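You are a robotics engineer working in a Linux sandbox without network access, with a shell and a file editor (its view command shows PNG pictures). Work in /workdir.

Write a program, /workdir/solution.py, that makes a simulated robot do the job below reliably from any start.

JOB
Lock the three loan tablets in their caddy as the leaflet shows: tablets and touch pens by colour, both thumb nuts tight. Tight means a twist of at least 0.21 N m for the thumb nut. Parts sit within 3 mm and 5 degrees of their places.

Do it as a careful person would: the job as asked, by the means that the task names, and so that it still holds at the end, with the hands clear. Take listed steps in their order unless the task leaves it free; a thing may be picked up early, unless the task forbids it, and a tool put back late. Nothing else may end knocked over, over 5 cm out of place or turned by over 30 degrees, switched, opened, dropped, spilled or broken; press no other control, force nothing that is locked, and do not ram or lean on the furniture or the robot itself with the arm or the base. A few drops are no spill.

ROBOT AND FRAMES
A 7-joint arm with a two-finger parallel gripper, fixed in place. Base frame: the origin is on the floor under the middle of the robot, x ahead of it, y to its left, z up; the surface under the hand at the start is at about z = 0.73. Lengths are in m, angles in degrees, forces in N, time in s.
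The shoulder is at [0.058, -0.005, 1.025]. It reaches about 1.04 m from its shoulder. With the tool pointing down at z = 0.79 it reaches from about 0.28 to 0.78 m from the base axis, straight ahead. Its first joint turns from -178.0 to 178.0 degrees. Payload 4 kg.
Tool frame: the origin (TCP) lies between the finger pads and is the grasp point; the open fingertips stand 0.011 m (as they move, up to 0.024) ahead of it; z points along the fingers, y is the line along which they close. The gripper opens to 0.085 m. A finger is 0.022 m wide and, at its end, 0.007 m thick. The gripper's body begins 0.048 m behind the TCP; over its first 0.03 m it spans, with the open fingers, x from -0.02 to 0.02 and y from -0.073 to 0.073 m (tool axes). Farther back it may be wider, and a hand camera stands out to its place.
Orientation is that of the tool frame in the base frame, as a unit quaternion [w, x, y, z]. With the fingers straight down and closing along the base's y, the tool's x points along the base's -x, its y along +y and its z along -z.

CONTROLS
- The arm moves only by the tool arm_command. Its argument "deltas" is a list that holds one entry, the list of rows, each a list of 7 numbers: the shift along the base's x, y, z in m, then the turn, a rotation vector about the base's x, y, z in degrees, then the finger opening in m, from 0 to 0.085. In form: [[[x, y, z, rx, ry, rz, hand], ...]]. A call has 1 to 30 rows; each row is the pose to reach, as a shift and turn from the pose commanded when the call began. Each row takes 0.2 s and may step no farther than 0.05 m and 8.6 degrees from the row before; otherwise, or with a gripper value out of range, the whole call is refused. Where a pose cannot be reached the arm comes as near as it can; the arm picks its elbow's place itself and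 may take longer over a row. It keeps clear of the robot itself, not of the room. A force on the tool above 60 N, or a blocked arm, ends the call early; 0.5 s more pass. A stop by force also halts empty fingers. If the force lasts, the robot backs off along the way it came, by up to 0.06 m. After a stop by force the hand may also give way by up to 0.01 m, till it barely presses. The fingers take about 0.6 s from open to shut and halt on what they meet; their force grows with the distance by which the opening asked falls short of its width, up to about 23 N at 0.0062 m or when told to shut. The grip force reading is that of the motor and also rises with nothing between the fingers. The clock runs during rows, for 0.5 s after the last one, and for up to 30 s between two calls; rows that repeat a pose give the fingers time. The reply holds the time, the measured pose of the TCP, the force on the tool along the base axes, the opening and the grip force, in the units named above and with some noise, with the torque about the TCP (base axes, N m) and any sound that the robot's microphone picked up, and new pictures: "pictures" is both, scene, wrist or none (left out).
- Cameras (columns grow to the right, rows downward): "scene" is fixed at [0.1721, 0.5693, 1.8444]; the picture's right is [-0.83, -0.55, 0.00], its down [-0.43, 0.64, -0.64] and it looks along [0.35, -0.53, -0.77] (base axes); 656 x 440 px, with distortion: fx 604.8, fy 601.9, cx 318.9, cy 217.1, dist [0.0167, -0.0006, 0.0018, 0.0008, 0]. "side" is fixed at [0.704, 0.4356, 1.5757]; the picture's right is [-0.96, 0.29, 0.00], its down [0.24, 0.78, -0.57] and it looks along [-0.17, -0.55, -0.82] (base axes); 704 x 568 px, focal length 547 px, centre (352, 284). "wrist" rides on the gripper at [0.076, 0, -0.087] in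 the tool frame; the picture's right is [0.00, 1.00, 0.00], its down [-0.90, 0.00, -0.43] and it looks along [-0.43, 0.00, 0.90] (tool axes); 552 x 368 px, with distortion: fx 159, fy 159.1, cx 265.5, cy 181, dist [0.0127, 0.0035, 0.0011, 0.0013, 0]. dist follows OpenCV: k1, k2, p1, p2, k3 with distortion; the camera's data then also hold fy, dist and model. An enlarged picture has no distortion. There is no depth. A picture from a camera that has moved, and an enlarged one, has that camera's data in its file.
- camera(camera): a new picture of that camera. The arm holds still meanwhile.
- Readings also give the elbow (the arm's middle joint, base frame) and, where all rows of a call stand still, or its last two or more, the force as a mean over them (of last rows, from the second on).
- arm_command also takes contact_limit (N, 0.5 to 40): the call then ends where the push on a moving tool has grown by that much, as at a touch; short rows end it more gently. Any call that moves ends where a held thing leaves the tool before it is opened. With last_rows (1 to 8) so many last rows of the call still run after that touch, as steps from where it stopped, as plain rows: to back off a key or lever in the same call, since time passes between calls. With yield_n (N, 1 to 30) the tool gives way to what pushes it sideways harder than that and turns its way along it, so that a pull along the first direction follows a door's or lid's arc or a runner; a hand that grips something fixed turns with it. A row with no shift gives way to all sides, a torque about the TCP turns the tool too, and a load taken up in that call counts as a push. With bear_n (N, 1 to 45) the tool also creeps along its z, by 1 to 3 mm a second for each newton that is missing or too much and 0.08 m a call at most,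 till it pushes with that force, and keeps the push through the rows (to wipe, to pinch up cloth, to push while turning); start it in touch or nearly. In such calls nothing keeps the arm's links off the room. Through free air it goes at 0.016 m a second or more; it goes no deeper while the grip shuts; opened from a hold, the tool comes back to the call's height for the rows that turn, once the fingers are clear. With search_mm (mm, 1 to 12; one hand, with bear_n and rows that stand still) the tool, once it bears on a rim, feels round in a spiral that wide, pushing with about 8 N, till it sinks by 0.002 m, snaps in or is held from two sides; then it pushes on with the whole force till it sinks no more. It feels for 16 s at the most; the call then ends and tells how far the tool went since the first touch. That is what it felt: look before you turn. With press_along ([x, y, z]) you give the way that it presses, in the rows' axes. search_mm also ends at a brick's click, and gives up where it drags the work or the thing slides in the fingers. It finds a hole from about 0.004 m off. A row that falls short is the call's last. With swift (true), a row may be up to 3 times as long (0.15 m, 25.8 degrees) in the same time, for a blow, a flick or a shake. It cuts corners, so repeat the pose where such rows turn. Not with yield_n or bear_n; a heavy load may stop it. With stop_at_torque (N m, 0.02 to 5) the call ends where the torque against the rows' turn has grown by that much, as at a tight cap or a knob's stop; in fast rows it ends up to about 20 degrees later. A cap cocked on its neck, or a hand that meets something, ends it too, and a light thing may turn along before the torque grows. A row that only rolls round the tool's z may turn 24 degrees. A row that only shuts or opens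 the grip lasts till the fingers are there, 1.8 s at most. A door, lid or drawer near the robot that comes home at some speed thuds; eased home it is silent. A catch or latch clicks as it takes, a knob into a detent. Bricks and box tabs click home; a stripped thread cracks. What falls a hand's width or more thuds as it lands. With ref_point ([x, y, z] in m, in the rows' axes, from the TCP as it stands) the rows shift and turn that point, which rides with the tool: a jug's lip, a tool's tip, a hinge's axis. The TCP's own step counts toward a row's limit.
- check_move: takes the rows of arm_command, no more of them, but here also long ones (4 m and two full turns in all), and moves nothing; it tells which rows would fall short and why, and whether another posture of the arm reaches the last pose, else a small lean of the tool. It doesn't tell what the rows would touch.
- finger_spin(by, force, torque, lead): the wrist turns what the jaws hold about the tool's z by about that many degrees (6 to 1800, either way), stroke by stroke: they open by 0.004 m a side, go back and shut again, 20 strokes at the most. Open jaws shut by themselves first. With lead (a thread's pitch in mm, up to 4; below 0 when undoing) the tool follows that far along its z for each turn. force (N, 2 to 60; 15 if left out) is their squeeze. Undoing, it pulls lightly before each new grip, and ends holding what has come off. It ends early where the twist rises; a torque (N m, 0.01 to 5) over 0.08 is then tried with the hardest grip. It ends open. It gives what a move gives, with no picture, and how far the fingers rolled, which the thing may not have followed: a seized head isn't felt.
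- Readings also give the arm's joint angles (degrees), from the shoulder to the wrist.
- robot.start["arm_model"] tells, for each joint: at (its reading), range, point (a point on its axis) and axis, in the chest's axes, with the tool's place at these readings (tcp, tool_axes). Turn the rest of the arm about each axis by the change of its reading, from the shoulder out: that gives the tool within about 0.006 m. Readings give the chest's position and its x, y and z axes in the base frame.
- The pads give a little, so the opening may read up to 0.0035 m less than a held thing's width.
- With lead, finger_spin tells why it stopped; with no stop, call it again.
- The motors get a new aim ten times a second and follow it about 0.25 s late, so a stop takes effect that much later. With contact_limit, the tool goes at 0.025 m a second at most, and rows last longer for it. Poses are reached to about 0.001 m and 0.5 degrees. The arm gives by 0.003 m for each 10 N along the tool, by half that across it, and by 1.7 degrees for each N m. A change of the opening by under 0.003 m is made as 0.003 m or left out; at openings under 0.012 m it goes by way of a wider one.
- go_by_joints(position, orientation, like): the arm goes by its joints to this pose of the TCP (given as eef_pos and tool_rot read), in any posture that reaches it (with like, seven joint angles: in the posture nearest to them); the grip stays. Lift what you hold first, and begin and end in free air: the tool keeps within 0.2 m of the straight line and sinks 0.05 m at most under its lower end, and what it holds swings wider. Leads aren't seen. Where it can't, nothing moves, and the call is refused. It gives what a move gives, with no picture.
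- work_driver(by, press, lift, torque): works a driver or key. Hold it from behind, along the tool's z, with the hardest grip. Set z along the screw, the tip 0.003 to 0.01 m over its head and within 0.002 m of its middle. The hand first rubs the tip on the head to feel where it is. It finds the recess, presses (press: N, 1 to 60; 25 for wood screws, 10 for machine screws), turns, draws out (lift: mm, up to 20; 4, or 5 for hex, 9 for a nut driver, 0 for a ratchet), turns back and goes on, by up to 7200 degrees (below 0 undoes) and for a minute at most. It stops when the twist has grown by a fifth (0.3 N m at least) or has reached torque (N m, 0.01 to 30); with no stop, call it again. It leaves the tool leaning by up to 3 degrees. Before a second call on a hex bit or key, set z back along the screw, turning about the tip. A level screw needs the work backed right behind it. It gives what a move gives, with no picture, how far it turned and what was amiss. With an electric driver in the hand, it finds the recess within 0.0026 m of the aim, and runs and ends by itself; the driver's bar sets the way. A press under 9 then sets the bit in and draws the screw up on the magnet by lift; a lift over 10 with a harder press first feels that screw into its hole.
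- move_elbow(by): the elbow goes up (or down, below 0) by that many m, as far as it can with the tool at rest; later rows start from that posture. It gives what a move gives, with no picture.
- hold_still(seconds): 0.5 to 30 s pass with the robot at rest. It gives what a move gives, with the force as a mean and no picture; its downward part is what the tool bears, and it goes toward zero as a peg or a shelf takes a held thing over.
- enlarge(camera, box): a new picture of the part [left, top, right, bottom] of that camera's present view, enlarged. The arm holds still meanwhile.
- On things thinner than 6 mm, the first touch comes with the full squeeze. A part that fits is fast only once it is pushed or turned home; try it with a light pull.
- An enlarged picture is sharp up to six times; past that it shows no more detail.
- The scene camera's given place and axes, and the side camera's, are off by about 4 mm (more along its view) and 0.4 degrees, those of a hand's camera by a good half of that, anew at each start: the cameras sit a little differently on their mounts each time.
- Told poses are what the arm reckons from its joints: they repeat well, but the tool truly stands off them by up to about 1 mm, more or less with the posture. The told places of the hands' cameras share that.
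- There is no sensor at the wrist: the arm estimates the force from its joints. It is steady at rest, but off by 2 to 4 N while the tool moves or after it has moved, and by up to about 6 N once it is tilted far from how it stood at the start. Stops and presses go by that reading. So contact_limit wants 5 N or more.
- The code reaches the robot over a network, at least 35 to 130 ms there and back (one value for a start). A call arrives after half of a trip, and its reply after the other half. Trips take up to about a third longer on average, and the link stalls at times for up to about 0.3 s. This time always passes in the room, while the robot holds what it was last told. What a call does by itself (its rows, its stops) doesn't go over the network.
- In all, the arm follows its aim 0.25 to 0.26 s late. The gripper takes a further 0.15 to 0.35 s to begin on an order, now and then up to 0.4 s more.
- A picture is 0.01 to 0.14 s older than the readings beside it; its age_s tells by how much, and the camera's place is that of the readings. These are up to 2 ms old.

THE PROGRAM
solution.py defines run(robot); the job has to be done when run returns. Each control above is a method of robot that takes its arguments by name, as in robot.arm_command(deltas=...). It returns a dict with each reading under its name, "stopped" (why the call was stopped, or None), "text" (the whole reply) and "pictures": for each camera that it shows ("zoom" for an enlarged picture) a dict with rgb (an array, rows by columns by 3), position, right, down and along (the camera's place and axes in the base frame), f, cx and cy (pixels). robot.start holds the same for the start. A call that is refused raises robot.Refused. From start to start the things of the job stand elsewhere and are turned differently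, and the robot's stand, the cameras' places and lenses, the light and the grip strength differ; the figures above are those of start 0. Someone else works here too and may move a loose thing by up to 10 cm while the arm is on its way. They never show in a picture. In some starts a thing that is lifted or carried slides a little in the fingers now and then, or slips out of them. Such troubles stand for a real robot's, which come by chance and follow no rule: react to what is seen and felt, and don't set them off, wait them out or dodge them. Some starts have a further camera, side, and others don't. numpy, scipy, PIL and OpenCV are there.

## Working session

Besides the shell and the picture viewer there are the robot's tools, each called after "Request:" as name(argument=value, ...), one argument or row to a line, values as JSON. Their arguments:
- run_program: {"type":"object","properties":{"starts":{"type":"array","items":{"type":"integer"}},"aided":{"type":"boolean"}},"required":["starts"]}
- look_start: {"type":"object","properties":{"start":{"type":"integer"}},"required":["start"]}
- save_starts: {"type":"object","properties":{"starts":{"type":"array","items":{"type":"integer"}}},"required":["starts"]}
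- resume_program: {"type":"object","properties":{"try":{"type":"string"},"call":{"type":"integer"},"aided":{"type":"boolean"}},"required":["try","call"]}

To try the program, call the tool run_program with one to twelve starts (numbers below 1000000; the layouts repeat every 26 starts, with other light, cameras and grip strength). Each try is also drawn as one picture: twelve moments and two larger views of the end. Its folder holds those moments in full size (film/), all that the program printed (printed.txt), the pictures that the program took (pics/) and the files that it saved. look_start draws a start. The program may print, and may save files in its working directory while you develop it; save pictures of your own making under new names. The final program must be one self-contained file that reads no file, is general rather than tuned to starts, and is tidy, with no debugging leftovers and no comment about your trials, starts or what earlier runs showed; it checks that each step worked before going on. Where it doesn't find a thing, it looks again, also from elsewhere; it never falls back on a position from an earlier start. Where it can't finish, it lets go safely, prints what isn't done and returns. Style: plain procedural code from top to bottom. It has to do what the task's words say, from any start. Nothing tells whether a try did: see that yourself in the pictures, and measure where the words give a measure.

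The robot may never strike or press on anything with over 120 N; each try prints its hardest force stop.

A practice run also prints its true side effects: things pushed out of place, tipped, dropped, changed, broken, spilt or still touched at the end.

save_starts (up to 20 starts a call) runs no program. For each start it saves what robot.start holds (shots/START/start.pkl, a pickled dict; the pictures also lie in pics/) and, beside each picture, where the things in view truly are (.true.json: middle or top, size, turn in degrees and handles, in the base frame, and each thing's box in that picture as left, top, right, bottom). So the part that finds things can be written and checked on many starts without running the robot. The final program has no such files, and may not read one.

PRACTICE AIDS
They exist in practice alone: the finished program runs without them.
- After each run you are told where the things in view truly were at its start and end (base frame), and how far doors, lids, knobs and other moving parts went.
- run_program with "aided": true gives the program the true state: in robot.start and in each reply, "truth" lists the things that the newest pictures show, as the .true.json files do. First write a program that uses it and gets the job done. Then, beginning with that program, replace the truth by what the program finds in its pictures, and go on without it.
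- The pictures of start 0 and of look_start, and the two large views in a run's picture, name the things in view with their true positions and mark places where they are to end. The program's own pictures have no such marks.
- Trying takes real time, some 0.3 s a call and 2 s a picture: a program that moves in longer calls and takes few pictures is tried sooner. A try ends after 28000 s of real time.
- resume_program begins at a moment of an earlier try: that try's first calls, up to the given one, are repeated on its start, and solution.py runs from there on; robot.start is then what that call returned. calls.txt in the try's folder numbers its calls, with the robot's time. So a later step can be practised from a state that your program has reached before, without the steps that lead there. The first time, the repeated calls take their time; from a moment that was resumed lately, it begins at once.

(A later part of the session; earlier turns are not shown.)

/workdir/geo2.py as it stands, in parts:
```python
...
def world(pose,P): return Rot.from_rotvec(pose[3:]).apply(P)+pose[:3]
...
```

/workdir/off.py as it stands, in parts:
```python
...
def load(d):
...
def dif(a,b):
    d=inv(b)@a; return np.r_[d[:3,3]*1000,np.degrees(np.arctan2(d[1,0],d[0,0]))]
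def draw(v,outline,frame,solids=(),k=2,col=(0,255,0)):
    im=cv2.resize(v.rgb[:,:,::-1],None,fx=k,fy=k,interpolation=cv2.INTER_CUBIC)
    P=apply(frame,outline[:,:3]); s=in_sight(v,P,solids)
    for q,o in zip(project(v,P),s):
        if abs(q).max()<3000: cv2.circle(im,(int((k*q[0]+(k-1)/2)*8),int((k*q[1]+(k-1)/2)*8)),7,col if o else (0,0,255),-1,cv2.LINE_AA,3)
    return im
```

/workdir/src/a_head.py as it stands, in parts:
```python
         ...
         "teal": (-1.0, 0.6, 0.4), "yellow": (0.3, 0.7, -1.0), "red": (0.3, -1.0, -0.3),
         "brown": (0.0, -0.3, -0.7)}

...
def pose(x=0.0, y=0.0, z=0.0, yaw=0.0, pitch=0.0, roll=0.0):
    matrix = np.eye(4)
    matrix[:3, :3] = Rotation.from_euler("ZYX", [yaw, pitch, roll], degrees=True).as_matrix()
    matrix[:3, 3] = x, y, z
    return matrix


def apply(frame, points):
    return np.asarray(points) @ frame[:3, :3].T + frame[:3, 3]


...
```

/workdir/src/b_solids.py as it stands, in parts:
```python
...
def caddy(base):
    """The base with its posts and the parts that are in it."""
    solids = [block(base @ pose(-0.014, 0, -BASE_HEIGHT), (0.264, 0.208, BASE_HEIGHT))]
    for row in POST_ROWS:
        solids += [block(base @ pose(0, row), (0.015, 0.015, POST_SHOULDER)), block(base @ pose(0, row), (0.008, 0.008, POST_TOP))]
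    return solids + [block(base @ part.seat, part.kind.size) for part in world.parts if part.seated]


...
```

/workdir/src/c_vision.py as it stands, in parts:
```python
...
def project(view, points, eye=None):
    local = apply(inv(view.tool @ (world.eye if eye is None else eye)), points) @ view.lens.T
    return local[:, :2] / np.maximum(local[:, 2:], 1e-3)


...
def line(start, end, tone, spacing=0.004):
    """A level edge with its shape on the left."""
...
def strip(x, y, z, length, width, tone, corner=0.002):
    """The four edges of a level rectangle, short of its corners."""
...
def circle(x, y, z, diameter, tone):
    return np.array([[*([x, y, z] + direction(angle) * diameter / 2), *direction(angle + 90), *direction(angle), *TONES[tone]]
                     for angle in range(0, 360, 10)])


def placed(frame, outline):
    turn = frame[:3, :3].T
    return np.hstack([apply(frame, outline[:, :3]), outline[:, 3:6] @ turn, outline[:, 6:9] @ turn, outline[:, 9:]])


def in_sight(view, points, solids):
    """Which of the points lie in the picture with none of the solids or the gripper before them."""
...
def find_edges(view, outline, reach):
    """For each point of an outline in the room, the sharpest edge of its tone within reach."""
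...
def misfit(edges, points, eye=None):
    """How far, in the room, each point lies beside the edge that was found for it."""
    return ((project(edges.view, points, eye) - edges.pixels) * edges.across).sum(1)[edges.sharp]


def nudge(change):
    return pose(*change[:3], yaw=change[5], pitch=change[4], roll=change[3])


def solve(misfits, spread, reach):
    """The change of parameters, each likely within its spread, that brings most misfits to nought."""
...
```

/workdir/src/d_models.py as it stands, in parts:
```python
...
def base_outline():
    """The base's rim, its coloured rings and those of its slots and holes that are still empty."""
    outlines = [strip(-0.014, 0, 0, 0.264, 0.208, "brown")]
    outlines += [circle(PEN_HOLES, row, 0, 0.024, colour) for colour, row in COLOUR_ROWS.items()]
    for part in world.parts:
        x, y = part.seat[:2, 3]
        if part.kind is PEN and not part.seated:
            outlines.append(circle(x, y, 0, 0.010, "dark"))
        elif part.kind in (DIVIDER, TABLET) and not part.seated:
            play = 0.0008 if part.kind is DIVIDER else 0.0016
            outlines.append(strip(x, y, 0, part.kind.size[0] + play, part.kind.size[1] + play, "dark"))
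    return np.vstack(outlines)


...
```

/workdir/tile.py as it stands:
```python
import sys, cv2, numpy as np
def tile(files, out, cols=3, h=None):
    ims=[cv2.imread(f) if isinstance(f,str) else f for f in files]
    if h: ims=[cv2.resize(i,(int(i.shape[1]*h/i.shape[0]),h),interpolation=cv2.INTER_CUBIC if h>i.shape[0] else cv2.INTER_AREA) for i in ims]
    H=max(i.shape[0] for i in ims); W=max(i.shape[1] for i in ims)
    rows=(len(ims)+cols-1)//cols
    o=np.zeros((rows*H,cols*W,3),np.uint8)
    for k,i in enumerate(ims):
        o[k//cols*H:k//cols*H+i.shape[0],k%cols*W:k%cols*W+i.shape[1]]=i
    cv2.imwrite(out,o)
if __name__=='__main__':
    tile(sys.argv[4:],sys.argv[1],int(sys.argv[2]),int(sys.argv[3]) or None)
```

View /workdir/pics/t.png

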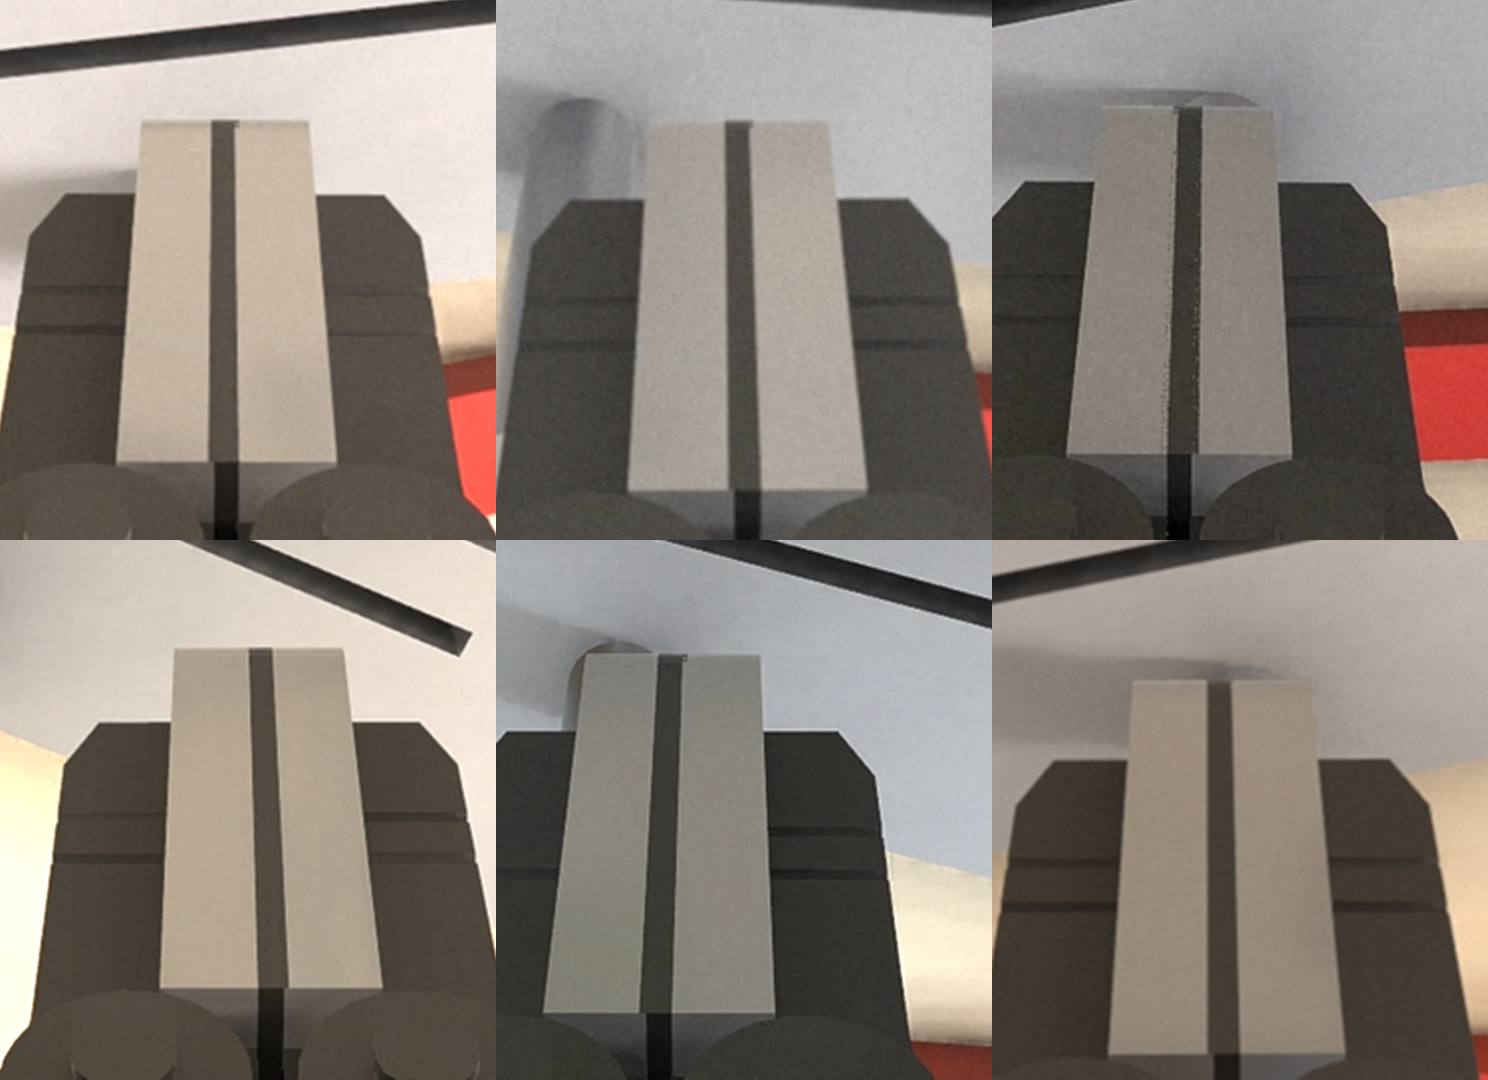

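```bash
cd /workdir && cat > t4.py <<'E'
from off import *
for d in sorted(glob.glob('runs/019_*')):
    V,g,tb,tr=load(d); print(d,g('caddy base')[0], world.camera_bias*1000)
    L=pickle.load(open(d+'/log.pkl','rb'))
    for l in L[1:]:
        if l['tag'].startswith('base'):
            q=l['r']['tool_rot']; R=Rotation.from_quat([*q[1:],q[0]]).as_matrix(); v=V[l['tag']][0]
            print('   ',l['tag'],q,Rotation.from_matrix(R.T@v.tool[:3,:3]).as_rotvec(degrees=True),(v.tool[:3,3]-v.eef)*1000,l['r']['joint angles'])
print({k:v for k,v in l['pic'].items() if k!='rgb'})
E
python3 t4.py
```

```text
runs/019_start1 {'name': 'caddy base', 'centre': [0.621, -0.505, 0.815], 'size': [0.208, 0.264, 0.169], 'yaw': -97.0, 'tilt': 0, 'foot_top_z': [0.73, 0.899]} [-0.02 -1.27 -0.22]
    base0 [0.015, 0.974, -0.057, 0.217] [-0.   -0.14  0.06] [-0.22  0.2  -0.51] [-36.7, 44.3, 40.1, 61.7, -50.7, 72.5, 70.2]
    base1 [0.0, 0.982, 0.168, 0.087] [ 0.02 -0.09  0.08] [-0.77  0.02 -0.4 ] [-47.0, 70.8, 38.8, 2.0, -47.0, 102.1, 65.6]
    base2 [0.105, 0.89, -0.342, 0.282] [-0.04 -0.17 -0.02] [-0.56  0.36 -0.12] [-16.9, 40.6, 40.2, 99.4, -71.6, 26.1, 60.6]
    base3 [-0.045, -0.612, 0.787, -0.058] [-0.02 -0.03  0.04] [-0.28  0.13  0.05] [-36.3, 72.5, 66.3, 2.5, -58.9, 101.1, -63.9]
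runs/019_start12 {'name': 'caddy base', 'centre': [0.529, -0.148, 0.815], 'size': [0.208, 0.264, 0.169], 'yaw': -92.0, 'tilt': 0, 'foot_top_z': [0.73, 0.899]} [-0.93  0.35 -0.41]
    base0 [0.003, 0.976, -0.02, 0.217] [-0.05 -0.13 -0.1 ] [ 0.25 -0.36  0.22] [-21.3, 1.7, 9.2, 120.5, -20.0, 37.2, 41.9]
    base1 [-0.021, 0.896, 0.442, 0.04] [-0.01 -0.28 -0.06] [ 0.07 -0.43  0.27] [-23.1, 29.3, 0.1, 90.4, -5.8, 59.3, 78.5]
    base2 [0.046, 0.943, -0.145, 0.296] [ 0.03 -0.09 -0.16] [-0.08 -0.06 -0.11] [-56.7, 17.7, -46.6, 143.9, -49.6, -18.4, 50.7]
    base3 [0.03, 0.721, -0.692, 0.03] [-0.13  0.12 -0.18] [-0.15 -0.29  0.07] [-34.0, 34.0, -35.1, 89.8, -153.4, -63.5, 83.8]
runs/019_start18 {'name': 'caddy base', 'centre': [0.267, -0.657, 0.815], 'size': [0.208, 0.264, 0.169], 'yaw': -130.0, 'tilt': 0, 'foot_top_z': [0.73, 0.899]} [ 0.44  0.9  -0.34]
    base0 [0.073, 0.918, -0.335, 0.201] [-0.1  -0.01 -0.05] [ 0.06 -0.03 -0.31] [-80.2, 31.1, 10.1, 78.7, -28.3, 56.5, 60.9]
    base1 [0.002, 0.999, -0.021, 0.045] [ 0.01 -0.01  0.03] [ 0.14 -0.   -0.01] [-74.2, 58.4, 8.8, 33.3, -12.5, 87.3, 76.8]
    base2 [0.177, 0.77, -0.563, 0.244] [-0.02 -0.02  0.  ] [ 0.14  0.06 -0.14] [-68.1, 29.5, 6.6, 111.4, -42.4, 5.5, 41.6]
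    base3 [-0.041, -0.32, 0.946, -0.01] [-0.01  0.   -0.03] [-0.05 -0.28  0.08] [-56.9, 62.7, 51.7, 33.0, -40.1, 92.8, -60.0]
runs/019_start24 {'name': 'caddy base', 'centre': [0.592, -0.098, 0.815], 'size': [0.208, 0.264, 0.169], 'yaw': -105.0, 'tilt': 0, 'foot_top_z': [0.73, 0.899]} [-0.85 -0.74 -0.35]
    base0 [0.029, 0.968, -0.129, 0.213] [-0.14 -0.01  0.04] [0.15 0.39 0.12] [-6.4, 6.7, 1.2, 114.5, 5.7, 34.3, -11.8]
    base1 [-0.022, 0.867, 0.496, 0.04] [-0.06 -0.05  0.13] [-0.02  0.01  0.07] [-27.7, 37.0, -21.2, 79.6, 8.5, 63.7, 66.5]
    base2 [0.026, 0.95, -0.087, 0.299] [-0.01 -0.06 -0.01] [-0.01  0.43  0.01] [-20.7, 16.9, -11.9, 136.7, -21.7, -8.8, 22.5]
    base3 [0.028, 0.763, -0.645, 0.033] [0.05 0.03 0.01] [-0.07  0.34  0.1 ] [25.5, 44.7, 58.9, 81.6, -34.9, 71.7, -45.8]
runs/019_start3 {'name': 'caddy base', 'centre': [0.608, -0.114, 0.815], 'size': [0.208, 0.264, 0.169], 'yaw': 82.0, 'tilt': 0, 'foot_top_z': [0.73, 0.899]} [-0.83 -0.65 -0.44]
    base0 [0.013, 0.975, -0.069, 0.213] [-0.01  0.    0.09] [ 0.21 -0.16  0.11] [-21.4, 9.6, -7.8, 111.2, -2.5, 34.8, 7.6]
    base1 [-0.021, 0.873, 0.485, 0.04] [0.04 0.02 0.05] [ 0.22 -0.29  0.14] [-27.3, 39.0, -19.2, 75.4, 7.8, 65.6, 67.3]
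    base2 [0.032, 0.949, -0.096, 0.297] [-0.05 -0.    0.1 ] [ 0.31 -0.39  0.42] [-18.1, 18.3, -7.5, 133.5, -21.1, -6.9, 21.8]
    base3 [0.03, 0.756, -0.653, 0.033] [ 0.03 -0.06  0.12] [ 0.17 -0.12  0.22] [20.9, 45.5, 54.8, 76.9, -32.9, 72.7, -48.6]
runs/019_start7 {'name': 'caddy base', 'centre': [0.706, 0.265, 0.815], 'size': [0.208, 0.264, 0.169], 'yaw': -36.0, 'tilt': 0, 'foot_top_z': [0.73, 0.899]} [ 0.32 -1.19 -0.47]
    base0 [-0.097, 0.87, 0.443, 0.194] [ 0.01 -0.16 -0.02] [-0.08  0.01 -0.  ] [-4.9, 34.3, -24.4, 76.5, -3.0, 52.2, 42.1]
    base1 [-0.033, 0.693, 0.719, 0.027] [-0.02 -0.05 -0.06] [0.07 0.1  0.42] [14.4, 63.3, -21.3, 25.1, 14.3, 91.7, 68.7]
    base2 [-0.057, 0.936, 0.185, 0.294] [ 0.06 -0.01 -0.07] [0.14 0.07 0.34] [22.3, 30.3, 0.3, 109.2, -2.6, 5.5, 2.8]
    base3 [0.018, 0.914, -0.404, 0.041] [-0.12 -0.05 -0.03] [-0.23  0.21  0.01] [32.2, 61.8, 29.4, 28.0, -21.0, 91.3, -66.4]
{'position': array([0.74, 0.23, 1.02]), 'right': array([-0.74, -0.67,  0.  ]), 'down': array([-0.63,  0.69,  0.35]), 'along': array([-0.24,  0.26, -0.94]), 'f': 955.1, 'cx': 273.3, 'cy': 69.5, 'age_s': 0.132}
```

```bash
cd /workdir && cat > t5.py <<'E'
from off import *
def fingers(p):
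    rear,tip,o_r,o_t,i_r,i_t=p
    L=[]
    for s in (1,-1):
        oo=lambda z:np.interp(z,(rear,tip),(o_r,o_t))
        # flat drawing: x' = tool z, y' = tool y
        def seg(a,b):
            return line((a[0],s*a[1],0),(b[0],s*b[1],0),'light',.001) if s>0 else line((b[0],s*b[1],0),(a[0],s*a[1],0),'light',.001)
        L+=[seg((rear+.001,i_r),(rear+.036,i_t)),seg((rear+.024,oo(rear+.024)),(rear+.001,o_r)),seg((rear,.005),(rear,.0015))]
    return placed(pose(PAD,pitch=-90),np.vstack(L))
def fixed(p,n=None):
    return fingers(p)
P0=np.array([-.0143,.0232,.0054,.00567,.00075,.00083])
D=[]
for d in sorted(glob.glob('runs/019_*')):
    V,g,tb,tr=load(d); views=[V['base%d'%i][0] for i in range(4)]
    b,s=fit(views[0],base_outline(),tb,(.01,.01,.003,0,0,3),reach=.006)
    fv=V['shut'][0]; fo=fingers(P0)
    # coarse: shift search
    best=None
    t=time.time()
    f=fv.tool
    for sc in (.004,.002,.001,.0005):
        e=find_edges(fv,placed(f,fo),sc)
        f=f@nudge(solve(lambda c:misfit(e,apply(f@nudge(c),fo[:,:3])),[.003,.003,.003,.5,.5,.5],sc))
    r=misfit(e,apply(f,fo[:,:3])); print(d,dif(f,fv.tool),Rotation.from_matrix((inv(fv.tool)@f)[:3,:3]).as_rotvec(degrees=True),np.std(r)*1000,len(r),len(fo))
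    im=cv2.resize(fv.rgb[:,:,::-1],None,fx=2,fy=2,interpolation=cv2.INTER_CUBIC)
    for q in project(fv,apply(f,fo[:,:3])): cv2.circle(im,(int((2*q[0]+.5)*8),int((2*q[1]+.5)*8)),12,(0,255,0),-1,cv2.LINE_AA,3)
    D.append(cv2.convertScaleAbs(im[240:,400:800],alpha=1.6))
tile(D,'pics/t.png',6,400)
E
python3 t5.py
```

```text
runs/019_start1 [ 0.82  0.52  1.   -0.22] [-0.06 -0.2  -0.22] 0.07928688869879591 116 122
runs/019_start12 [ 4.63  1.65 -5.28 -0.42] [ 0.   -0.18 -0.42] 0.07126256925659444 116 122
runs/019_start18 [ 2.81 -1.31 -0.74  0.36] [-0.28 -0.16  0.36] 0.10650414744789699 119 122
runs/019_start24 [2.07 2.79 0.53 0.15] [-0.19 -0.26  0.15] 0.061442914602776864 116 122
runs/019_start3 [ 3.6  -2.53 -2.96 -0.27] [ 0.05 -0.11 -0.27] 0.08703003287943323 116 122
runs/019_start7 [ 2.95  0.86 -5.   -0.42] [ 0.17 -0.17 -0.42] 0.07622051793856913 117 122
```

View /workdir/pics/t.png

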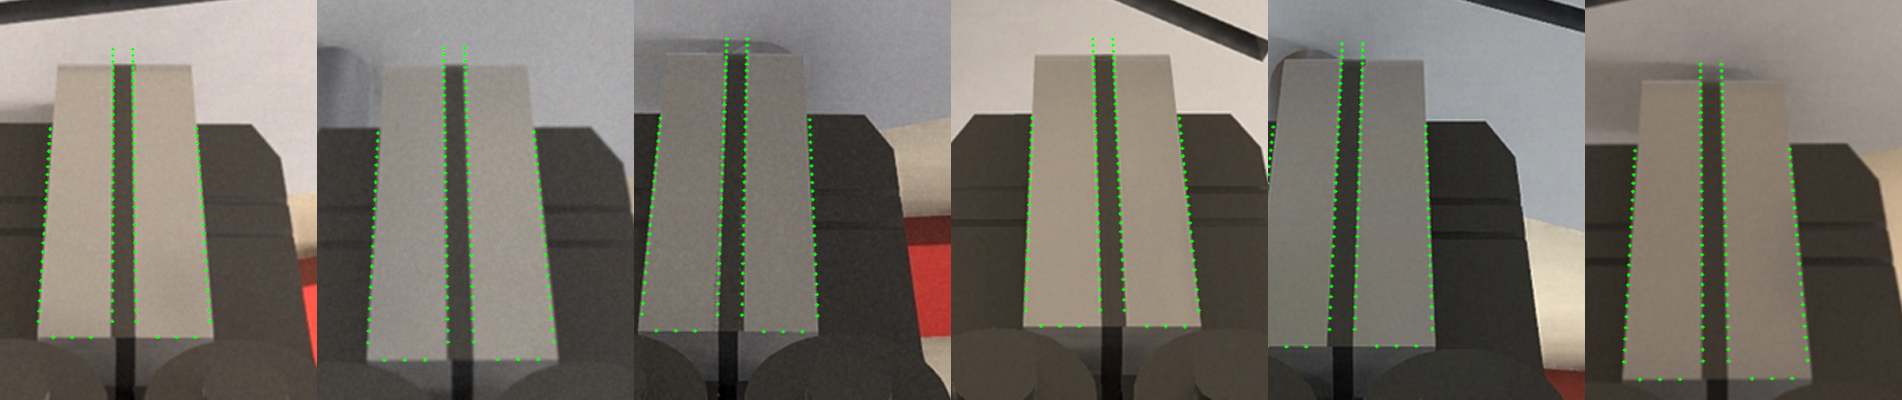

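```bash
cd /workdir && cat > t6.py <<'E'
from off import *
import sys
def fingers(p):
    rear,tip,o_r,o_t,i_r,i_t,dark=p
    L=[]
    for s in (1,-1):
        def seg(a,b,n,tone='light'):
            a,b=np.array([a[0],s*a[1],0]),np.array([b[0],s*b[1],0])
            if s<0:a,b=b,a
            return line(a,b,tone,norm(a-b)/(n+.5))
        l=tip-rear; oo=lambda z:o_r+(o_t-o_r)*(z-rear)/l
        L+=[seg((rear+.001,i_r),(tip-.002,i_t),16),seg((rear+.02,oo(rear+.02)),(rear+.001,o_r),10),seg((rear,.005),(rear,.0015),6)]
    L.append(line((tip,-.0005,0),(tip,.0005,0),'dark',.00015))
    return placed(pose(PAD,pitch=-90),np.vstack(L))
P=np.array([-.0125,.0215,.0054,.00555,.00075,.00083,0])
S=[]
for d in sorted(glob.glob('runs/019_*')):
    V,g,tb,tr=load(d); views=[V['base%d'%i][0] for i in range(4)]
    b,s=fit(views[0],base_outline(),tb,(.01,.01,.003,0,0,3),reach=.006)
    sights=[]
    for v in views:
        b2,s=fit(v,base_outline(),b,(.005,.005,.005,.5,.5,1),caddy(b),reach=.006)
        o=base_outline(); vis=o[in_sight(v,apply(b2,o[:,:3]),caddy(b2))]; e=find_edges(v,placed(b2,vis),.0008)
        r=misfit(e,apply(b2,vis[:,:3])); idx=np.flatnonzero(e.sharp); e.sharp[idx[abs(r)>.0004]]=False
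        sights.append((e,vis[:,:3])); print('  view',dif(b2,b),Rotation.from_matrix(b2[:3,:3]).as_euler('ZYX',degrees=True)[1:],round(s,2),e.sharp.sum(),r[abs(r)<.0004].std()*1000)
    fv=V['shut'][0]; fo=fingers(P); f=fv.tool
    for sc in (.004,.002,.001,.0005):
        e=find_edges(fv,placed(f,fo),sc)
        f=f@nudge(solve(lambda c:misfit(e,apply(f@nudge(c),fo[:,:3])),[.003,.003,.003,.5,.5,.5],sc))
    r=misfit(e,apply(f,fo[:,:3])); print(d,dif(f,fv.tool),r.std()*1000,len(r),len(fo),r[-6:]*1000)
    S.append(Record(b=b,tb=tb,sights=sights,fe=e,tool=fv.tool))
KT,KR=float(sys.argv[1]),float(sys.argv[2])
N=12+24+1
def res(x,parts=False):
    p=P+x[:7]*.001; fo=fingers(p)[:,:3]; out=[x[:7]/5]; R=[]
    for i,s in enumerate(S):
        c=x[7+N*i:7+N*(i+1)]; eye=CAMERA_MOUNT@nudge(c[6:12]*[.002,.002,.003,.25,.25,.25]); base=s.b@nudge(c[:6]*[.01,.01,.003,.05,.05,2])
        out.append(c)
        for j,(e,pts) in enumerate(s.sights):
            n=c[12+6*j:18+6*j]*[KT,KT,KT,KR,KR,KR]; 
            r=misfit(e,apply(base,pts),nudge(n)@eye); out.append(r/.0001/np.sqrt(len(r)/30))
        r=misfit(s.fe,apply(s.tool,fo),eye); out.append(r/.00005/np.sqrt(len(r)/20))
    return np.concatenate(out)
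x=least_squares(res,np.zeros(7+N*len(S)),max_nfev=8).x
print('P',(P+x[:7]*.001)*1000,'cost',(res(x)**2).sum())
for i,s in enumerate(S):
    c=x[7+N*i:7+N*(i+1)]; base=s.b@nudge(c[:6]*[.01,.01,.003,.05,.05,2])
    print('eye',c[6:12]*[2,2,3,.25,.25,.25],'base',dif(base,s.tb),'nuis rms',np.sqrt((c[12:36].reshape(4,6)**2).mean(0))*[KT*1000,KT*1000,KT*1000,KR,KR,KR])
E
time python3 t6.py .0004 .08; python3 t6.py .001 .2 | tail -7
```

```text
  view [-0.    0.   -0.5  -0.02] [ 0.07 -0.53] 0.74 714 0.2056137580638428
  view [-1.27 -0.33  0.1  -0.08] [-0.13  0.  ] 0.85 830 0.19795038293224493
  view [-0.85 -0.13 -0.09 -0.03] [0.17 0.02] 0.86 830 0.19593960089515539
  view [-1.45  1.49 -0.01 -0.  ] [0.07 0.07] 0.82 822 0.19518069561412735
runs/019_start1 [ 0.82  0.48 -1.24 -0.04] 0.06380455631723325 70 70 [0. 0. 0. 0. 0. 0.]
  view [ 0.07  0.04 -0.03 -0.01] [ 0.08 -0.43] 0.68 635 0.1978550073783764
  view [ 1.56  3.08 -0.4  -0.03] [ 0.02 -0.18] 0.79 769 0.20158954606627494
  view [-1.28  0.6   0.11 -0.04] [ 0.14 -0.3 ] 0.83 815 0.2046412835065739
  view [-2.62 -0.59 -0.84  0.03] [ 0.13 -0.21] 0.78 772 0.19957835472346316
runs/019_start12 [ 4.65  1.62 -7.6  -0.23] 0.05451086012939385 70 70 [0.01 0.   0.01 0.01 0.   0.  ]
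  view [ 0.07  0.06  0.13 -0.  ] [ 0.13 -0.64] 0.72 716 0.19248040239166403
  view [-0.84  1.33 -0.11  0.05] [-0.14 -0.18] 0.85 850 0.1822048947554967
  view [ 0.3  -0.44  0.73  0.01] [ 0.08 -0.23] 0.82 797 0.1890952537444116
  view [-0.65 -2.28 -0.06  0.05] [ 0.32 -0.14] 0.84 854 0.18623222148790794
runs/019_start18 [ 3.38 -1.26 -2.74  0.16] 0.09206046089872323 70 70 [-0.01 -0.    0.   -0.   -0.    0.  ]
  view [-0.12  0.03 -0.08  0.  ] [-0.24 -0.26] 0.75 743 0.1939544603422917
  view [ 1.15  3.   -0.49  0.05] [-0.26  0.16] 0.85 868 0.18812679851680428
  view [ 0.17  0.66  0.08 -0.01] [-0.09 -0.12] 0.86 869 0.18716071089474265
  view [-4.5   1.71 -1.13  0.07] [ 0.1  -0.34] 0.81 822 0.1971306174336252
runs/019_start24 [ 2.17  2.82 -1.9  -0.06] 0.0493907691046674 70 70 [ 0.02  0.01 -0.    0.    0.    0.01]
  view [ 0.28 -0.01 -0.1  -0.02] [ 0.37 -0.06] 0.65 633 0.20775975807492617
  view [ 2.51 -0.54 -1.18 -0.07] [ 0.1  -0.09] 0.85 867 0.18774478638090975
  view [ 0.15 -0.2  -0.06 -0.07] [0.05 0.06] 0.82 823 0.18213551306883258
  view [-1.93  3.2  -1.2  -0.06] [0.01 0.16] 0.82 844 0.18374882227266362
runs/019_start3 [ 3.37 -2.6  -4.88  0.  ] 0.07370296467830453 70 70 [ 0.   -0.   -0.    0.    0.01  0.01]
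  view [ 0.04 -0.01  0.   -0.01] [0.11 0.1 ] 0.75 744 0.2120209237264452
  view [ 1.99  0.2   0.74 -0.03] [0.18 0.01] 0.82 768 0.20255377659946505
  view [-0.5   0.51  0.32 -0.02] [0.3  0.19] 0.78 766 0.20460101282541593
  view [-0.06 -0.5   0.33 -0.07] [-0.    0.04] 0.81 810 0.1993773805192608
runs/019_start7 [ 3.53  0.81 -6.95 -0.17] 0.0690097725872589 70 70 [-0.22  0.02  0.02  0.01  0.    0.01]
P [-13.93  20.66   5.64   5.64   0.79   0.79  -0.  ] cost 3660.6480235789877
eye [-0.27  0.12 -4.44  0.12 -0.1   0.11] base [-0.21 -0.13  1.22 -0.04] nuis rms [0.48 0.34 0.34 0.04 0.08 0.04]
eye [-1.23  0.75  2.94  0.1  -0.17  0.33] base [ 0.33 -0.36  1.9  -0.27] nuis rms [0.53 0.29 0.29 0.04 0.08 0.03]
eye [ 1.51  1.83  2.52 -0.22 -0.19 -0.23] base [-1.25 -0.61 -2.29 -0.52] nuis rms [0.91 0.53 0.38 0.05 0.15 0.03]
eye [-2.62  0.61 -4.17 -0.04 -0.18 -0.  ] base [ 0.76 -0.08  1.95  0.19] nuis rms [0.48 0.3  0.38 0.03 0.11 0.01]
eye [ 2.71  0.65  0.48 -0.02 -0.    0.03] base [-0.71  0.63  2.27 -0.07] nuis rms [0.46 0.15 0.45 0.02 0.08 0.02]
eye [-0.77  0.51  6.61 -0.07  0.04  0.21] base [-1.37  0.72 -2.42  0.39] nuis rms [1.03 0.45 0.49 0.03 0.15 0.02]
P [-13.97  20.7    5.65   5.66   0.8    0.8   -0.  ] cost 3433.363099845413
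eye [-0.29  0.49 -4.43  0.3  -0.08  0.13] base [-0.17 -0.09  1.1  -0.06] nuis rms [0.65 0.59 0.38 0.1  0.22 0.07]
eye [-1.33  1.11  2.93  0.29 -0.12  0.28] base [ 0.49 -0.18  1.94 -0.21] nuis rms [0.55 0.33 0.36 0.09 0.23 0.05]
eye [ 1.56  0.96  1.66 -0.59 -0.23 -0.32] base [-1.09 -0.34 -1.32 -0.43] nuis rms [0.82 0.65 0.34 0.07 0.45 0.06]
eye [-2.55  1.15 -4.02  0.21 -0.22 -0.03] base [0.8  0.03 1.65 0.21] nuis rms [0.46 0.38 0.39 0.05 0.33 0.02]
eye [2.62 0.94 0.42 0.13 0.05 0.05] base [-0.66  0.7   2.26 -0.08] nuis rms [0.58 0.24 0.48 0.07 0.23 0.02]
eye [-0.84 -0.41  5.79 -0.47  0.07  0.21] base [-1.25  0.72 -1.36  0.4 ] nuis rms [1.02 0.49 0.43 0.05 0.5  0.02]
real	0m43.376s
user	0m30.411s
sys	0m1.237s
```

```bash
cd /workdir && cat > t7.py <<'E'
from off import *
def groups():
    G={}
    def st(n,x,y,l,w,t):
        o=strip(x,y,0,l,w,t)
        for k,m in (('y-',o[:,7]<-.5),('y+',o[:,7]>.5),('x+',o[:,6]>.5),('x-',o[:,6]<-.5)): G.setdefault(n+k,[]).append(o[m])
    st('rim',-.014,0,.264,.208,'brown')
    for c,r in COLOUR_ROWS.items():
        G[c]=[circle(PEN_HOLES,r,0,.024,c)]; G.setdefault('hole',[]).append(circle(PEN_HOLES,r,0,.010,'dark')); st('tab',0,r,.2146,.0086,'dark')
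    for r in DIVIDER_ROWS: st('div',0,r,.1608,.0048,'dark')
    return {k:np.vstack(v) for k,v in G.items()}
G=groups(); print(' '*8,' '.join('%6s'%k for k in G))
ims=[]
for d in sorted(glob.glob('runs/019_*')):
    V,g,tb,tr=load(d); views=[V['base%d'%i][0] for i in range(4)]
    b,s=fit(views[0],base_outline(),tb,(.01,.01,.003,0,0,3),reach=.006)
    for i,v in enumerate(views):
        b2,s=fit(v,base_outline(),b,(.005,.005,.005,.5,.5,1),caddy(b),reach=.006)
        row=[]
        for k,o in G.items():
            vis=o[in_sight(v,apply(b2,o[:,:3]),caddy(b2))]
            if len(vis)<3: row.append(np.nan); continue
            e=find_edges(v,placed(b2,vis),.0012); r=-misfit(e,apply(b2,vis[:,:3])); row.append(np.median(r)*1000 if len(r) else np.nan)
        print(d[-3:],i,'  ',' '.join('%6.2f'%x for x in row), apply(inv(b2),(v.tool@world.eye)[:3,3]))
        if d.endswith('12') and i in(0,2): ims.append(draw(v,base_outline(),b2,caddy(b2)))
tile(ims,'pics/t.png',2,700)
E
python3 t7.py
```

```text
          rimy-  rimy+  rimx+  rimx-   pink   hole  taby-  taby+  tabx+  tabx-   teal yellow  divy-  divy+  divx+  divx-
rt1 0      0.03   0.47   2.45   0.12  -0.11  -0.05  -0.17   0.12   0.52   0.02   0.19   0.20  -0.11  -0.24  -0.00   0.04 [-0.08 -0.    0.36]
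rt1 1      0.06   0.44   1.98  -0.05  -0.08   0.01  -0.04   0.02  -0.06   0.04   0.10  -0.12  -0.07  -0.13  -0.15  -0.09 [0.   0.02 0.29]
rt1 2      0.00  -0.31    nan  -0.04  -0.07   0.03  -0.07  -0.03   0.12  -0.01   0.10  -0.02  -0.09  -0.09  -0.01   0.01 [-0.09  0.05  0.25]
rt1 3      1.86   0.23   2.26  -0.15  -0.14   0.01  -0.04  -0.09   0.02   0.10   0.07   0.02  -0.10  -0.14   0.01   0.05 [-0.03 -0.04  0.27]
t12 0      2.22   1.57   2.33   1.00  -0.13  -0.09  -0.14  -0.18   0.15   0.12   0.15   0.00  -0.21  -0.23  -0.29  -0.12 [-0.08 -0.    0.35]
t12 1      0.36   1.88   1.99  -0.21  -0.11  -0.08  -0.06  -0.10   0.14  -0.16   0.17  -0.09  -0.12  -0.06  -0.04  -0.03 [0.01 0.04 0.26]
t12 2      0.04   0.26   0.17   2.12  -0.06  -0.01  -0.06  -0.08   0.02   0.02   0.14  -0.03  -0.13  -0.07  -0.13  -0.04 [-0.1   0.02  0.25]
t12 3      1.80   1.47   0.29  -0.24  -0.32  -0.05  -0.08  -0.09   0.11   0.22   0.12  -0.03  -0.13  -0.13  -0.01  -0.04 [-0.01 -0.04  0.26]
t18 0      2.02   0.42   2.10   0.02  -0.15  -0.04  -0.06  -0.13  -0.13  -0.07   0.29  -0.10  -0.14  -0.09  -0.40   0.09 [-0.08 -0.    0.35]
t18 1      0.39   1.38   1.75  -0.11  -0.07  -0.03  -0.04  -0.06   0.05   0.16   0.30  -0.04  -0.11  -0.08  -0.05  -0.08 [0.02 0.03 0.27]
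t18 2      0.13   1.95   2.31   0.16  -0.22  -0.00  -0.06  -0.05  -0.14   0.26   0.28  -0.12  -0.13  -0.11   0.06  -0.15 [-0.09  0.05  0.25]
t18 3      1.74   0.28   2.22  -0.05  -0.06   0.00  -0.04  -0.08  -0.21   0.20   0.17  -0.08  -0.11  -0.06   0.18  -0.07 [-0.02 -0.04  0.26]
t24 0     -0.00   0.71   2.09   2.20  -0.10  -0.02  -0.06  -0.09  -0.18   0.13   0.28   0.01  -0.13  -0.14  -0.35  -0.18 [-0.08  0.    0.36]
t24 1     -0.00   1.88   1.91  -0.20  -0.13  -0.03  -0.09  -0.04   0.29   0.17   0.21  -0.12  -0.08  -0.10  -0.07  -0.07 [-0.    0.05  0.27]
t24 2      0.01   0.04   1.20   1.94  -0.07  -0.03  -0.06  -0.08  -0.06   0.10   0.22  -0.11  -0.10  -0.10   0.05  -0.00 [-0.11 -0.    0.25]
t24 3      0.13   0.31   1.92   0.02  -0.10   0.02  -0.05  -0.06   0.24  -0.01   0.16  -0.08  -0.12  -0.09  -0.00   0.01 [ 0.01 -0.04  0.27]
rt3 0      1.86   2.04   1.77   2.05  -0.29  -0.00  -0.03  -0.03  -0.24   0.03   0.16   0.05  -0.24  -0.33  -0.70  -0.01 [0.05 0.   0.35]
rt3 1      1.83   0.08   0.12   1.71  -0.14  -0.04  -0.05  -0.08   0.03   0.22   0.16  -0.01  -0.05  -0.04  -0.02  -0.20 [-0.03 -0.04  0.26]
rt3 2     -0.21  -0.00   1.83   2.19  -0.25  -0.02  -0.04  -0.09   0.15   0.02   0.20   0.06  -0.10  -0.09  -0.18  -0.07 [ 0.08 -0.    0.25]
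rt3 3      0.32   1.70   0.06   1.82  -0.13   0.01  -0.04  -0.03   0.20   0.05   0.18  -0.04  -0.10  -0.08  -0.03  -0.21 [-0.02  0.04  0.26]
rt7 0      1.57  -0.31   1.25   0.90  -0.20  -0.04  -0.11  -0.03  -0.24  -0.24   0.17  -0.09  -0.10  -0.12  -0.15  -0.11 [-0.08  0.    0.35]
rt7 1      0.26   0.08   1.99  -0.05  -0.07  -0.07  -0.05  -0.09   0.15   0.01   0.07   0.00  -0.13  -0.12  -0.02   0.04 [0.02 0.03 0.26]
rt7 2      0.03  -0.33   0.90   0.02  -0.19  -0.07  -0.09  -0.06   0.05  -0.10   0.07  -0.06  -0.14  -0.15  -0.15   0.00 [-0.09  0.05  0.25]
rt7 3      1.79   2.08    nan  -0.16  -0.07   0.00  -0.12  -0.09   0.25   0.02   0.07  -0.00  -0.14  -0.10   0.05  -0.02 [-0.02 -0.04  0.26]
```

View /workdir/pics/t.png

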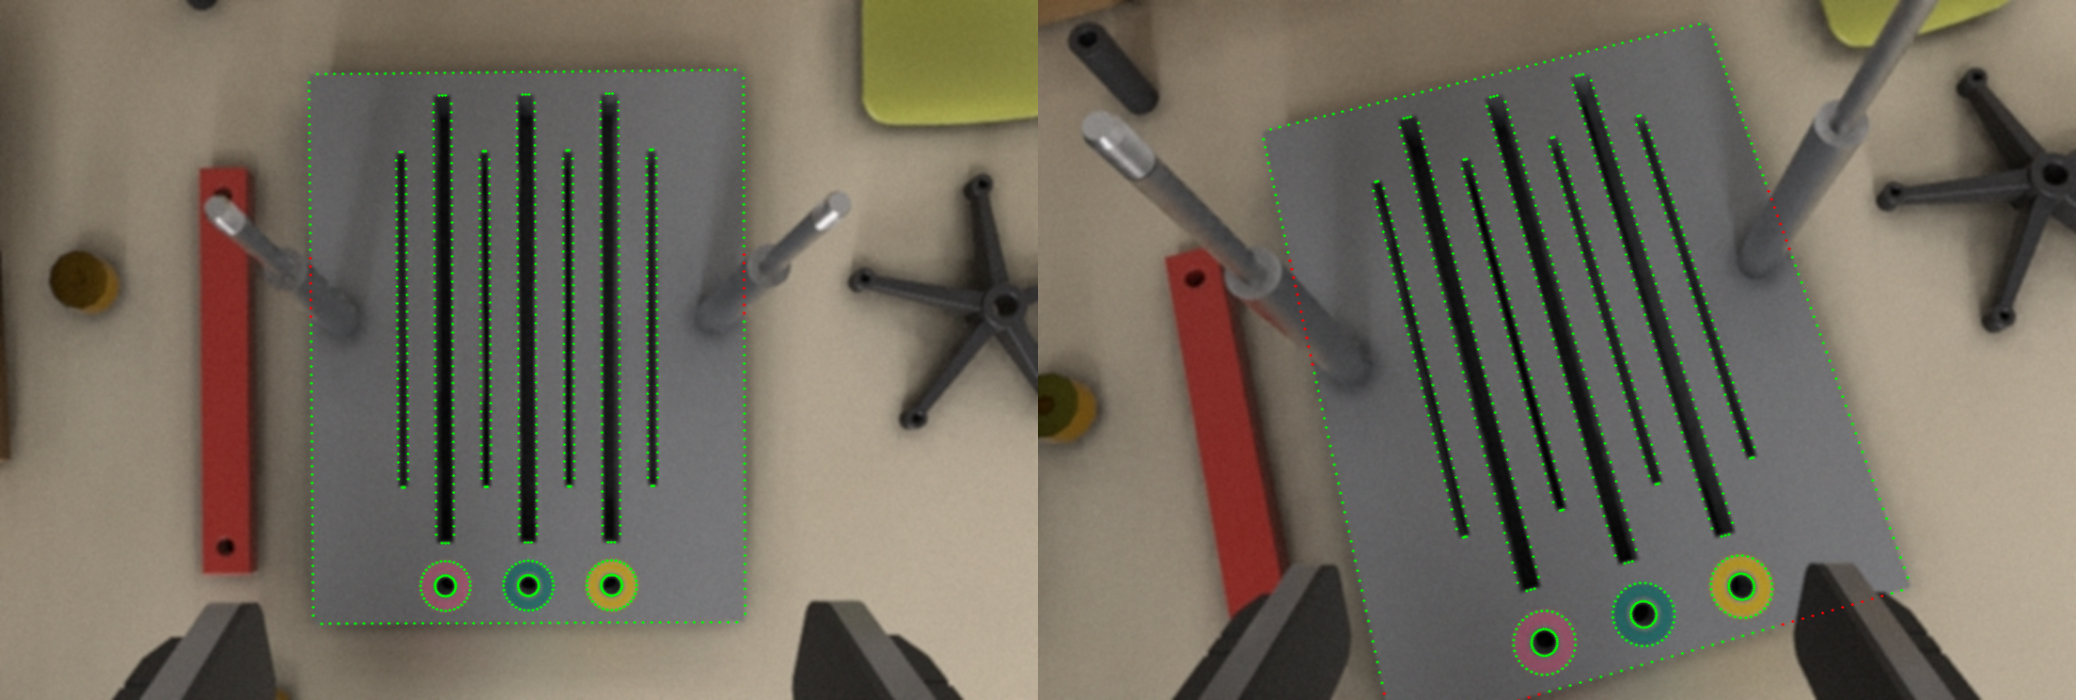

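```bash
cd /workdir && sed -i 's/"brown": (0.0, -0.3, -0.7)}/"brown": (0.0, -0.3, -0.7), "grey": (-0.8, -0.2, 1.0)}/' src/a_head.py && sed -i 's/strip(-0.014, 0, 0, 0.264, 0.208, "brown")/strip(-0.014, 0, 0, 0.264, 0.208, "grey")/' src/d_models.py && sed -i "s/.264,.208,'brown'/.264,.208,'grey'/" t7.py && python3 t7.py && python3 t6.py .0004 .08
```

```text
          rimy-  rimy+  rimx+  rimx-   pink   hole  taby-  taby+  tabx+  tabx-   teal yellow  divy-  divy+  divx+  divx-
rt1 0      0.15   0.03   2.01  -0.01  -0.27  -0.04  -0.22   0.05   0.18  -0.01   0.18   0.19  -0.09  -0.37  -0.29   0.09 [-0.08  0.    0.36]
rt1 1      0.01   0.02   1.82   0.05  -0.09  -0.00  -0.03   0.02  -0.10   0.12   0.11  -0.16  -0.07  -0.13  -0.18  -0.09 [0.   0.02 0.29]
rt1 2      0.06  -0.04   2.24  -0.04  -0.15   0.03  -0.05  -0.05   0.07  -0.04   0.08  -0.03  -0.09  -0.08  -0.01   0.02 [-0.09  0.05  0.25]
rt1 3      0.05  -0.03   2.07  -0.01  -0.16   0.03  -0.06  -0.09   0.06   0.09   0.08  -0.02  -0.12  -0.12  -0.01  -0.00 [-0.03 -0.04  0.27]
t12 0      0.09   0.06  -0.05   0.06  -0.18  -0.10  -0.16  -0.15  -0.13   0.04   0.12  -0.16  -0.21  -0.23  -0.35  -0.18 [-0.08 -0.    0.35]
t12 1      0.01  -0.11   0.13  -0.02  -0.14  -0.03  -0.05  -0.09   0.10  -0.08   0.19  -0.05  -0.13  -0.10  -0.08  -0.05 [0.01 0.04 0.26]
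t12 2      0.08  -0.06   0.04  -0.04  -0.05   0.00  -0.05  -0.06  -0.01   0.02   0.15   0.03  -0.11  -0.09  -0.15  -0.03 [-0.1   0.02  0.25]
t12 3      0.04   0.12   0.14   0.07  -0.18  -0.05  -0.07  -0.12  -0.01   0.22   0.14  -0.00  -0.12  -0.15  -0.09  -0.04 [-0.01 -0.04  0.26]
t18 0      0.12   0.03   1.54   0.02  -0.21  -0.07  -0.09  -0.09   0.07  -0.13   0.30  -0.14  -0.14  -0.09  -0.10   0.05 [-0.08 -0.    0.35]
t18 1      0.09   0.00   1.25  -0.01  -0.12  -0.04  -0.03  -0.07  -0.00   0.09   0.28  -0.08  -0.12  -0.09  -0.10   0.00 [0.02 0.03 0.27]
t18 2      0.04   0.04  -0.46   0.03  -0.23  -0.01  -0.08  -0.06  -0.03   0.20   0.24  -0.12  -0.15  -0.12   0.25  -0.16 [-0.09  0.05  0.25]
t18 3      0.24   0.01  -0.44   0.00  -0.08  -0.03  -0.05  -0.07  -0.10   0.13   0.13  -0.07  -0.11  -0.06   0.31  -0.13 [-0.03 -0.04  0.26]
t24 0      0.01  -0.01   0.93   0.45  -0.15  -0.02  -0.03  -0.10  -0.38   0.13   0.30  -0.03  -0.12  -0.13  -0.45  -0.13 [-0.08  0.    0.36]
t24 1     -0.04  -0.03   1.77   0.05  -0.10  -0.02  -0.05  -0.03   0.17   0.13   0.13  -0.13  -0.10  -0.09  -0.10  -0.10 [-0.    0.05  0.27]
t24 2      0.08   0.10   0.15   0.02  -0.07  -0.02  -0.05  -0.08  -0.06   0.07   0.23  -0.08  -0.10  -0.08   0.04  -0.01 [-0.11 -0.    0.25]
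t24 3     -0.06   0.16   1.69   0.01  -0.10   0.03  -0.04  -0.07   0.12  -0.08   0.10  -0.02  -0.12  -0.10  -0.08  -0.07 [ 0.01 -0.04  0.27]
rt3 0     -0.00  -0.06   0.07  -0.40  -0.22  -0.00  -0.02  -0.01  -0.07   0.09   0.26   0.00  -0.23  -0.35  -0.44  -0.09 [0.05 0.   0.35]
rt3 1     -0.02   0.01   0.13  -0.17  -0.07  -0.02  -0.06  -0.06   0.04   0.24   0.17   0.00  -0.06  -0.06   0.06  -0.15 [-0.03 -0.04  0.26]
rt3 2      0.11   0.07  -0.08  -0.72  -0.18  -0.04  -0.05  -0.08   0.17   0.04   0.22   0.06  -0.11  -0.08  -0.12  -0.06 [ 0.08 -0.    0.25]
rt3 3      0.04  -0.04   0.14  -0.44  -0.13  -0.00  -0.05  -0.04   0.12   0.09   0.15  -0.05  -0.08  -0.09   0.04  -0.20 [-0.02  0.04  0.26]
rt7 0      1.91   0.03   1.93   0.13  -0.25  -0.00  -0.10  -0.05  -0.42  -0.29   0.22   0.02  -0.10  -0.13  -0.26  -0.17 [-0.08  0.    0.35]
rt7 1      0.12   0.02   1.52  -0.05  -0.08  -0.08  -0.07  -0.07   0.04   0.07   0.01  -0.02  -0.13  -0.13  -0.11   0.01 [0.02 0.03 0.26]
rt7 2      0.06   0.07   0.22   0.02  -0.11  -0.05  -0.10  -0.05   0.10  -0.14   0.08  -0.02  -0.15  -0.11  -0.14  -0.07 [-0.09  0.05  0.25]
rt7 3      1.66   0.13   2.00  -0.08  -0.17  -0.02  -0.10  -0.08   0.10   0.02   0.08  -0.03  -0.15  -0.10  -0.09   0.02 [-0.02 -0.04  0.26]
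  view [ 0.03 -0.02 -0.07  0.01] [0.09 0.08] 0.88 851 0.2032366025434404
  view [-1.27 -0.34 -0.05 -0.05] [-0.13  0.02] 0.91 879 0.20051942193533706
  view [-0.86 -0.15 -0.24 -0.02] [0.17 0.02] 0.92 880 0.1957137495471278
  view [-1.48  1.47 -0.12  0.01] [ 0.06 -0.02] 0.91 910 0.19649655893755158
runs/019_start1 [ 0.82  0.48 -1.24 -0.04] 0.06380455631723325 70 70 [0. 0. 0. 0. 0. 0.]
  view [0.08 0.05 0.09 0.01] [ 0.2  -0.36] 0.82 791 0.20519865075106056
  view [ 1.66  3.09 -0.5  -0.03] [ 0.11 -0.2 ] 0.88 859 0.20649628681967835
  view [-1.21  0.62  0.07 -0.04] [ 0.11 -0.27] 0.94 914 0.20543246086324315
  view [-2.54 -0.59 -0.75  0.02] [ 0.09 -0.19] 0.92 920 0.20149199953929245
runs/019_start12 [ 4.65  1.62 -7.6  -0.23] 0.05451086012939385 70 70 [0.01 0.   0.01 0.01 0.   0.  ]
  view [ 0.1   0.03 -0.04 -0.  ] [ 0.3  -0.27] 0.86 831 0.19259049454499813
  view [-0.67  1.33 -0.03  0.04] [-0.01 -0.16] 0.9 901 0.18806426450469457
  view [ 0.37 -0.44  0.78 -0.01] [ 0.16 -0.23] 0.91 888 0.1976672557444898
  view [-0.63 -2.27 -0.07  0.05] [ 0.36 -0.12] 0.92 918 0.18751484407267616
runs/019_start18 [ 3.38 -1.26 -2.74  0.16] 0.09206046089872323 70 70 [-0.01 -0.    0.   -0.   -0.    0.  ]
  view [-0.13  0.05  0.01  0.01] [-0.35 -0.37] 0.86 844 0.19660734233218555
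  view [ 1.13  3.02 -0.47  0.05] [-0.31  0.2 ] 0.92 936 0.1896079755212471
  view [ 0.17  0.67  0.04 -0.02] [-0.07 -0.18] 0.93 937 0.19128149009637907
  view [-4.46  1.71 -1.06  0.06] [ 0.08 -0.34] 0.91 904 0.2003788019797849
runs/019_start24 [ 2.17  2.82 -1.9  -0.06] 0.0493907691046674 70 70 [ 0.02  0.01 -0.    0.    0.    0.01]
  view [-0.08  0.01  0.02  0.  ] [-0.08 -0.02] 0.78 760 0.21726593351724677
  view [ 2.45 -0.51 -1.17 -0.06] [0.07 0.02] 0.94 951 0.19212995499590307
  view [ 0.05 -0.17  0.09 -0.06] [ 0.01 -0.06] 0.93 932 0.19033569280000134
  view [-2.03  3.23 -1.17 -0.02] [-0.11  0.03] 0.94 960 0.18852852901369946
runs/019_start3 [ 3.37 -2.6  -4.88  0.  ] 0.07370296467830453 70 70 [ 0.   -0.   -0.    0.    0.01  0.01]
  view [ 0.04  0.01 -0.02 -0.  ] [ 0.1  -0.06] 0.84 829 0.21504502578975698
  view [ 2.1   0.22  0.56 -0.04] [ 0.19 -0.06] 0.88 849 0.20645850559942544
  view [-0.54  0.5  -0.03  0.  ] [0.22 0.11] 0.89 844 0.20502608079670226
  view [ 0.05 -0.52  0.17 -0.06] [0.04 0.06] 0.86 867 0.19545673481008213
runs/019_start7 [ 3.53  0.81 -6.95 -0.17] 0.0690097725872589 70 70 [-0.22  0.02  0.02  0.01  0.    0.01]
P [-13.95  20.61   5.63   5.64   0.79   0.79   0.  ] cost 3718.094471473961
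eye [-0.42  0.1  -4.44  0.1  -0.03  0.04] base [-0.25 -0.2   1.41  0.04] nuis rms [0.46 0.3  0.24 0.04 0.09 0.03]
eye [-1.25  0.82  3.01  0.12 -0.16  0.31] base [ 0.38 -0.32  1.91 -0.24] nuis rms [0.54 0.27 0.25 0.04 0.1  0.03]
eye [ 1.51  1.93  2.63 -0.19 -0.19 -0.22] base [-1.15 -0.62 -2.39 -0.53] nuis rms [0.92 0.49 0.37 0.04 0.15 0.04]
eye [-2.51  0.57 -4.18 -0.06 -0.22  0.06] base [ 0.68 -0.06  2.02  0.13] nuis rms [0.46 0.31 0.35 0.03 0.11 0.02]
eye [ 2.61  0.92  0.75  0.09  0.03 -0.08] base [-0.99  0.61  2.07  0.04] nuis rms [0.53 0.21 0.51 0.04 0.07 0.04]
eye [-0.77  0.57  6.68 -0.05  0.03  0.19] base [-1.34  0.78 -2.39  0.41] nuis rms [1.02 0.46 0.49 0.04 0.15 0.02]
```

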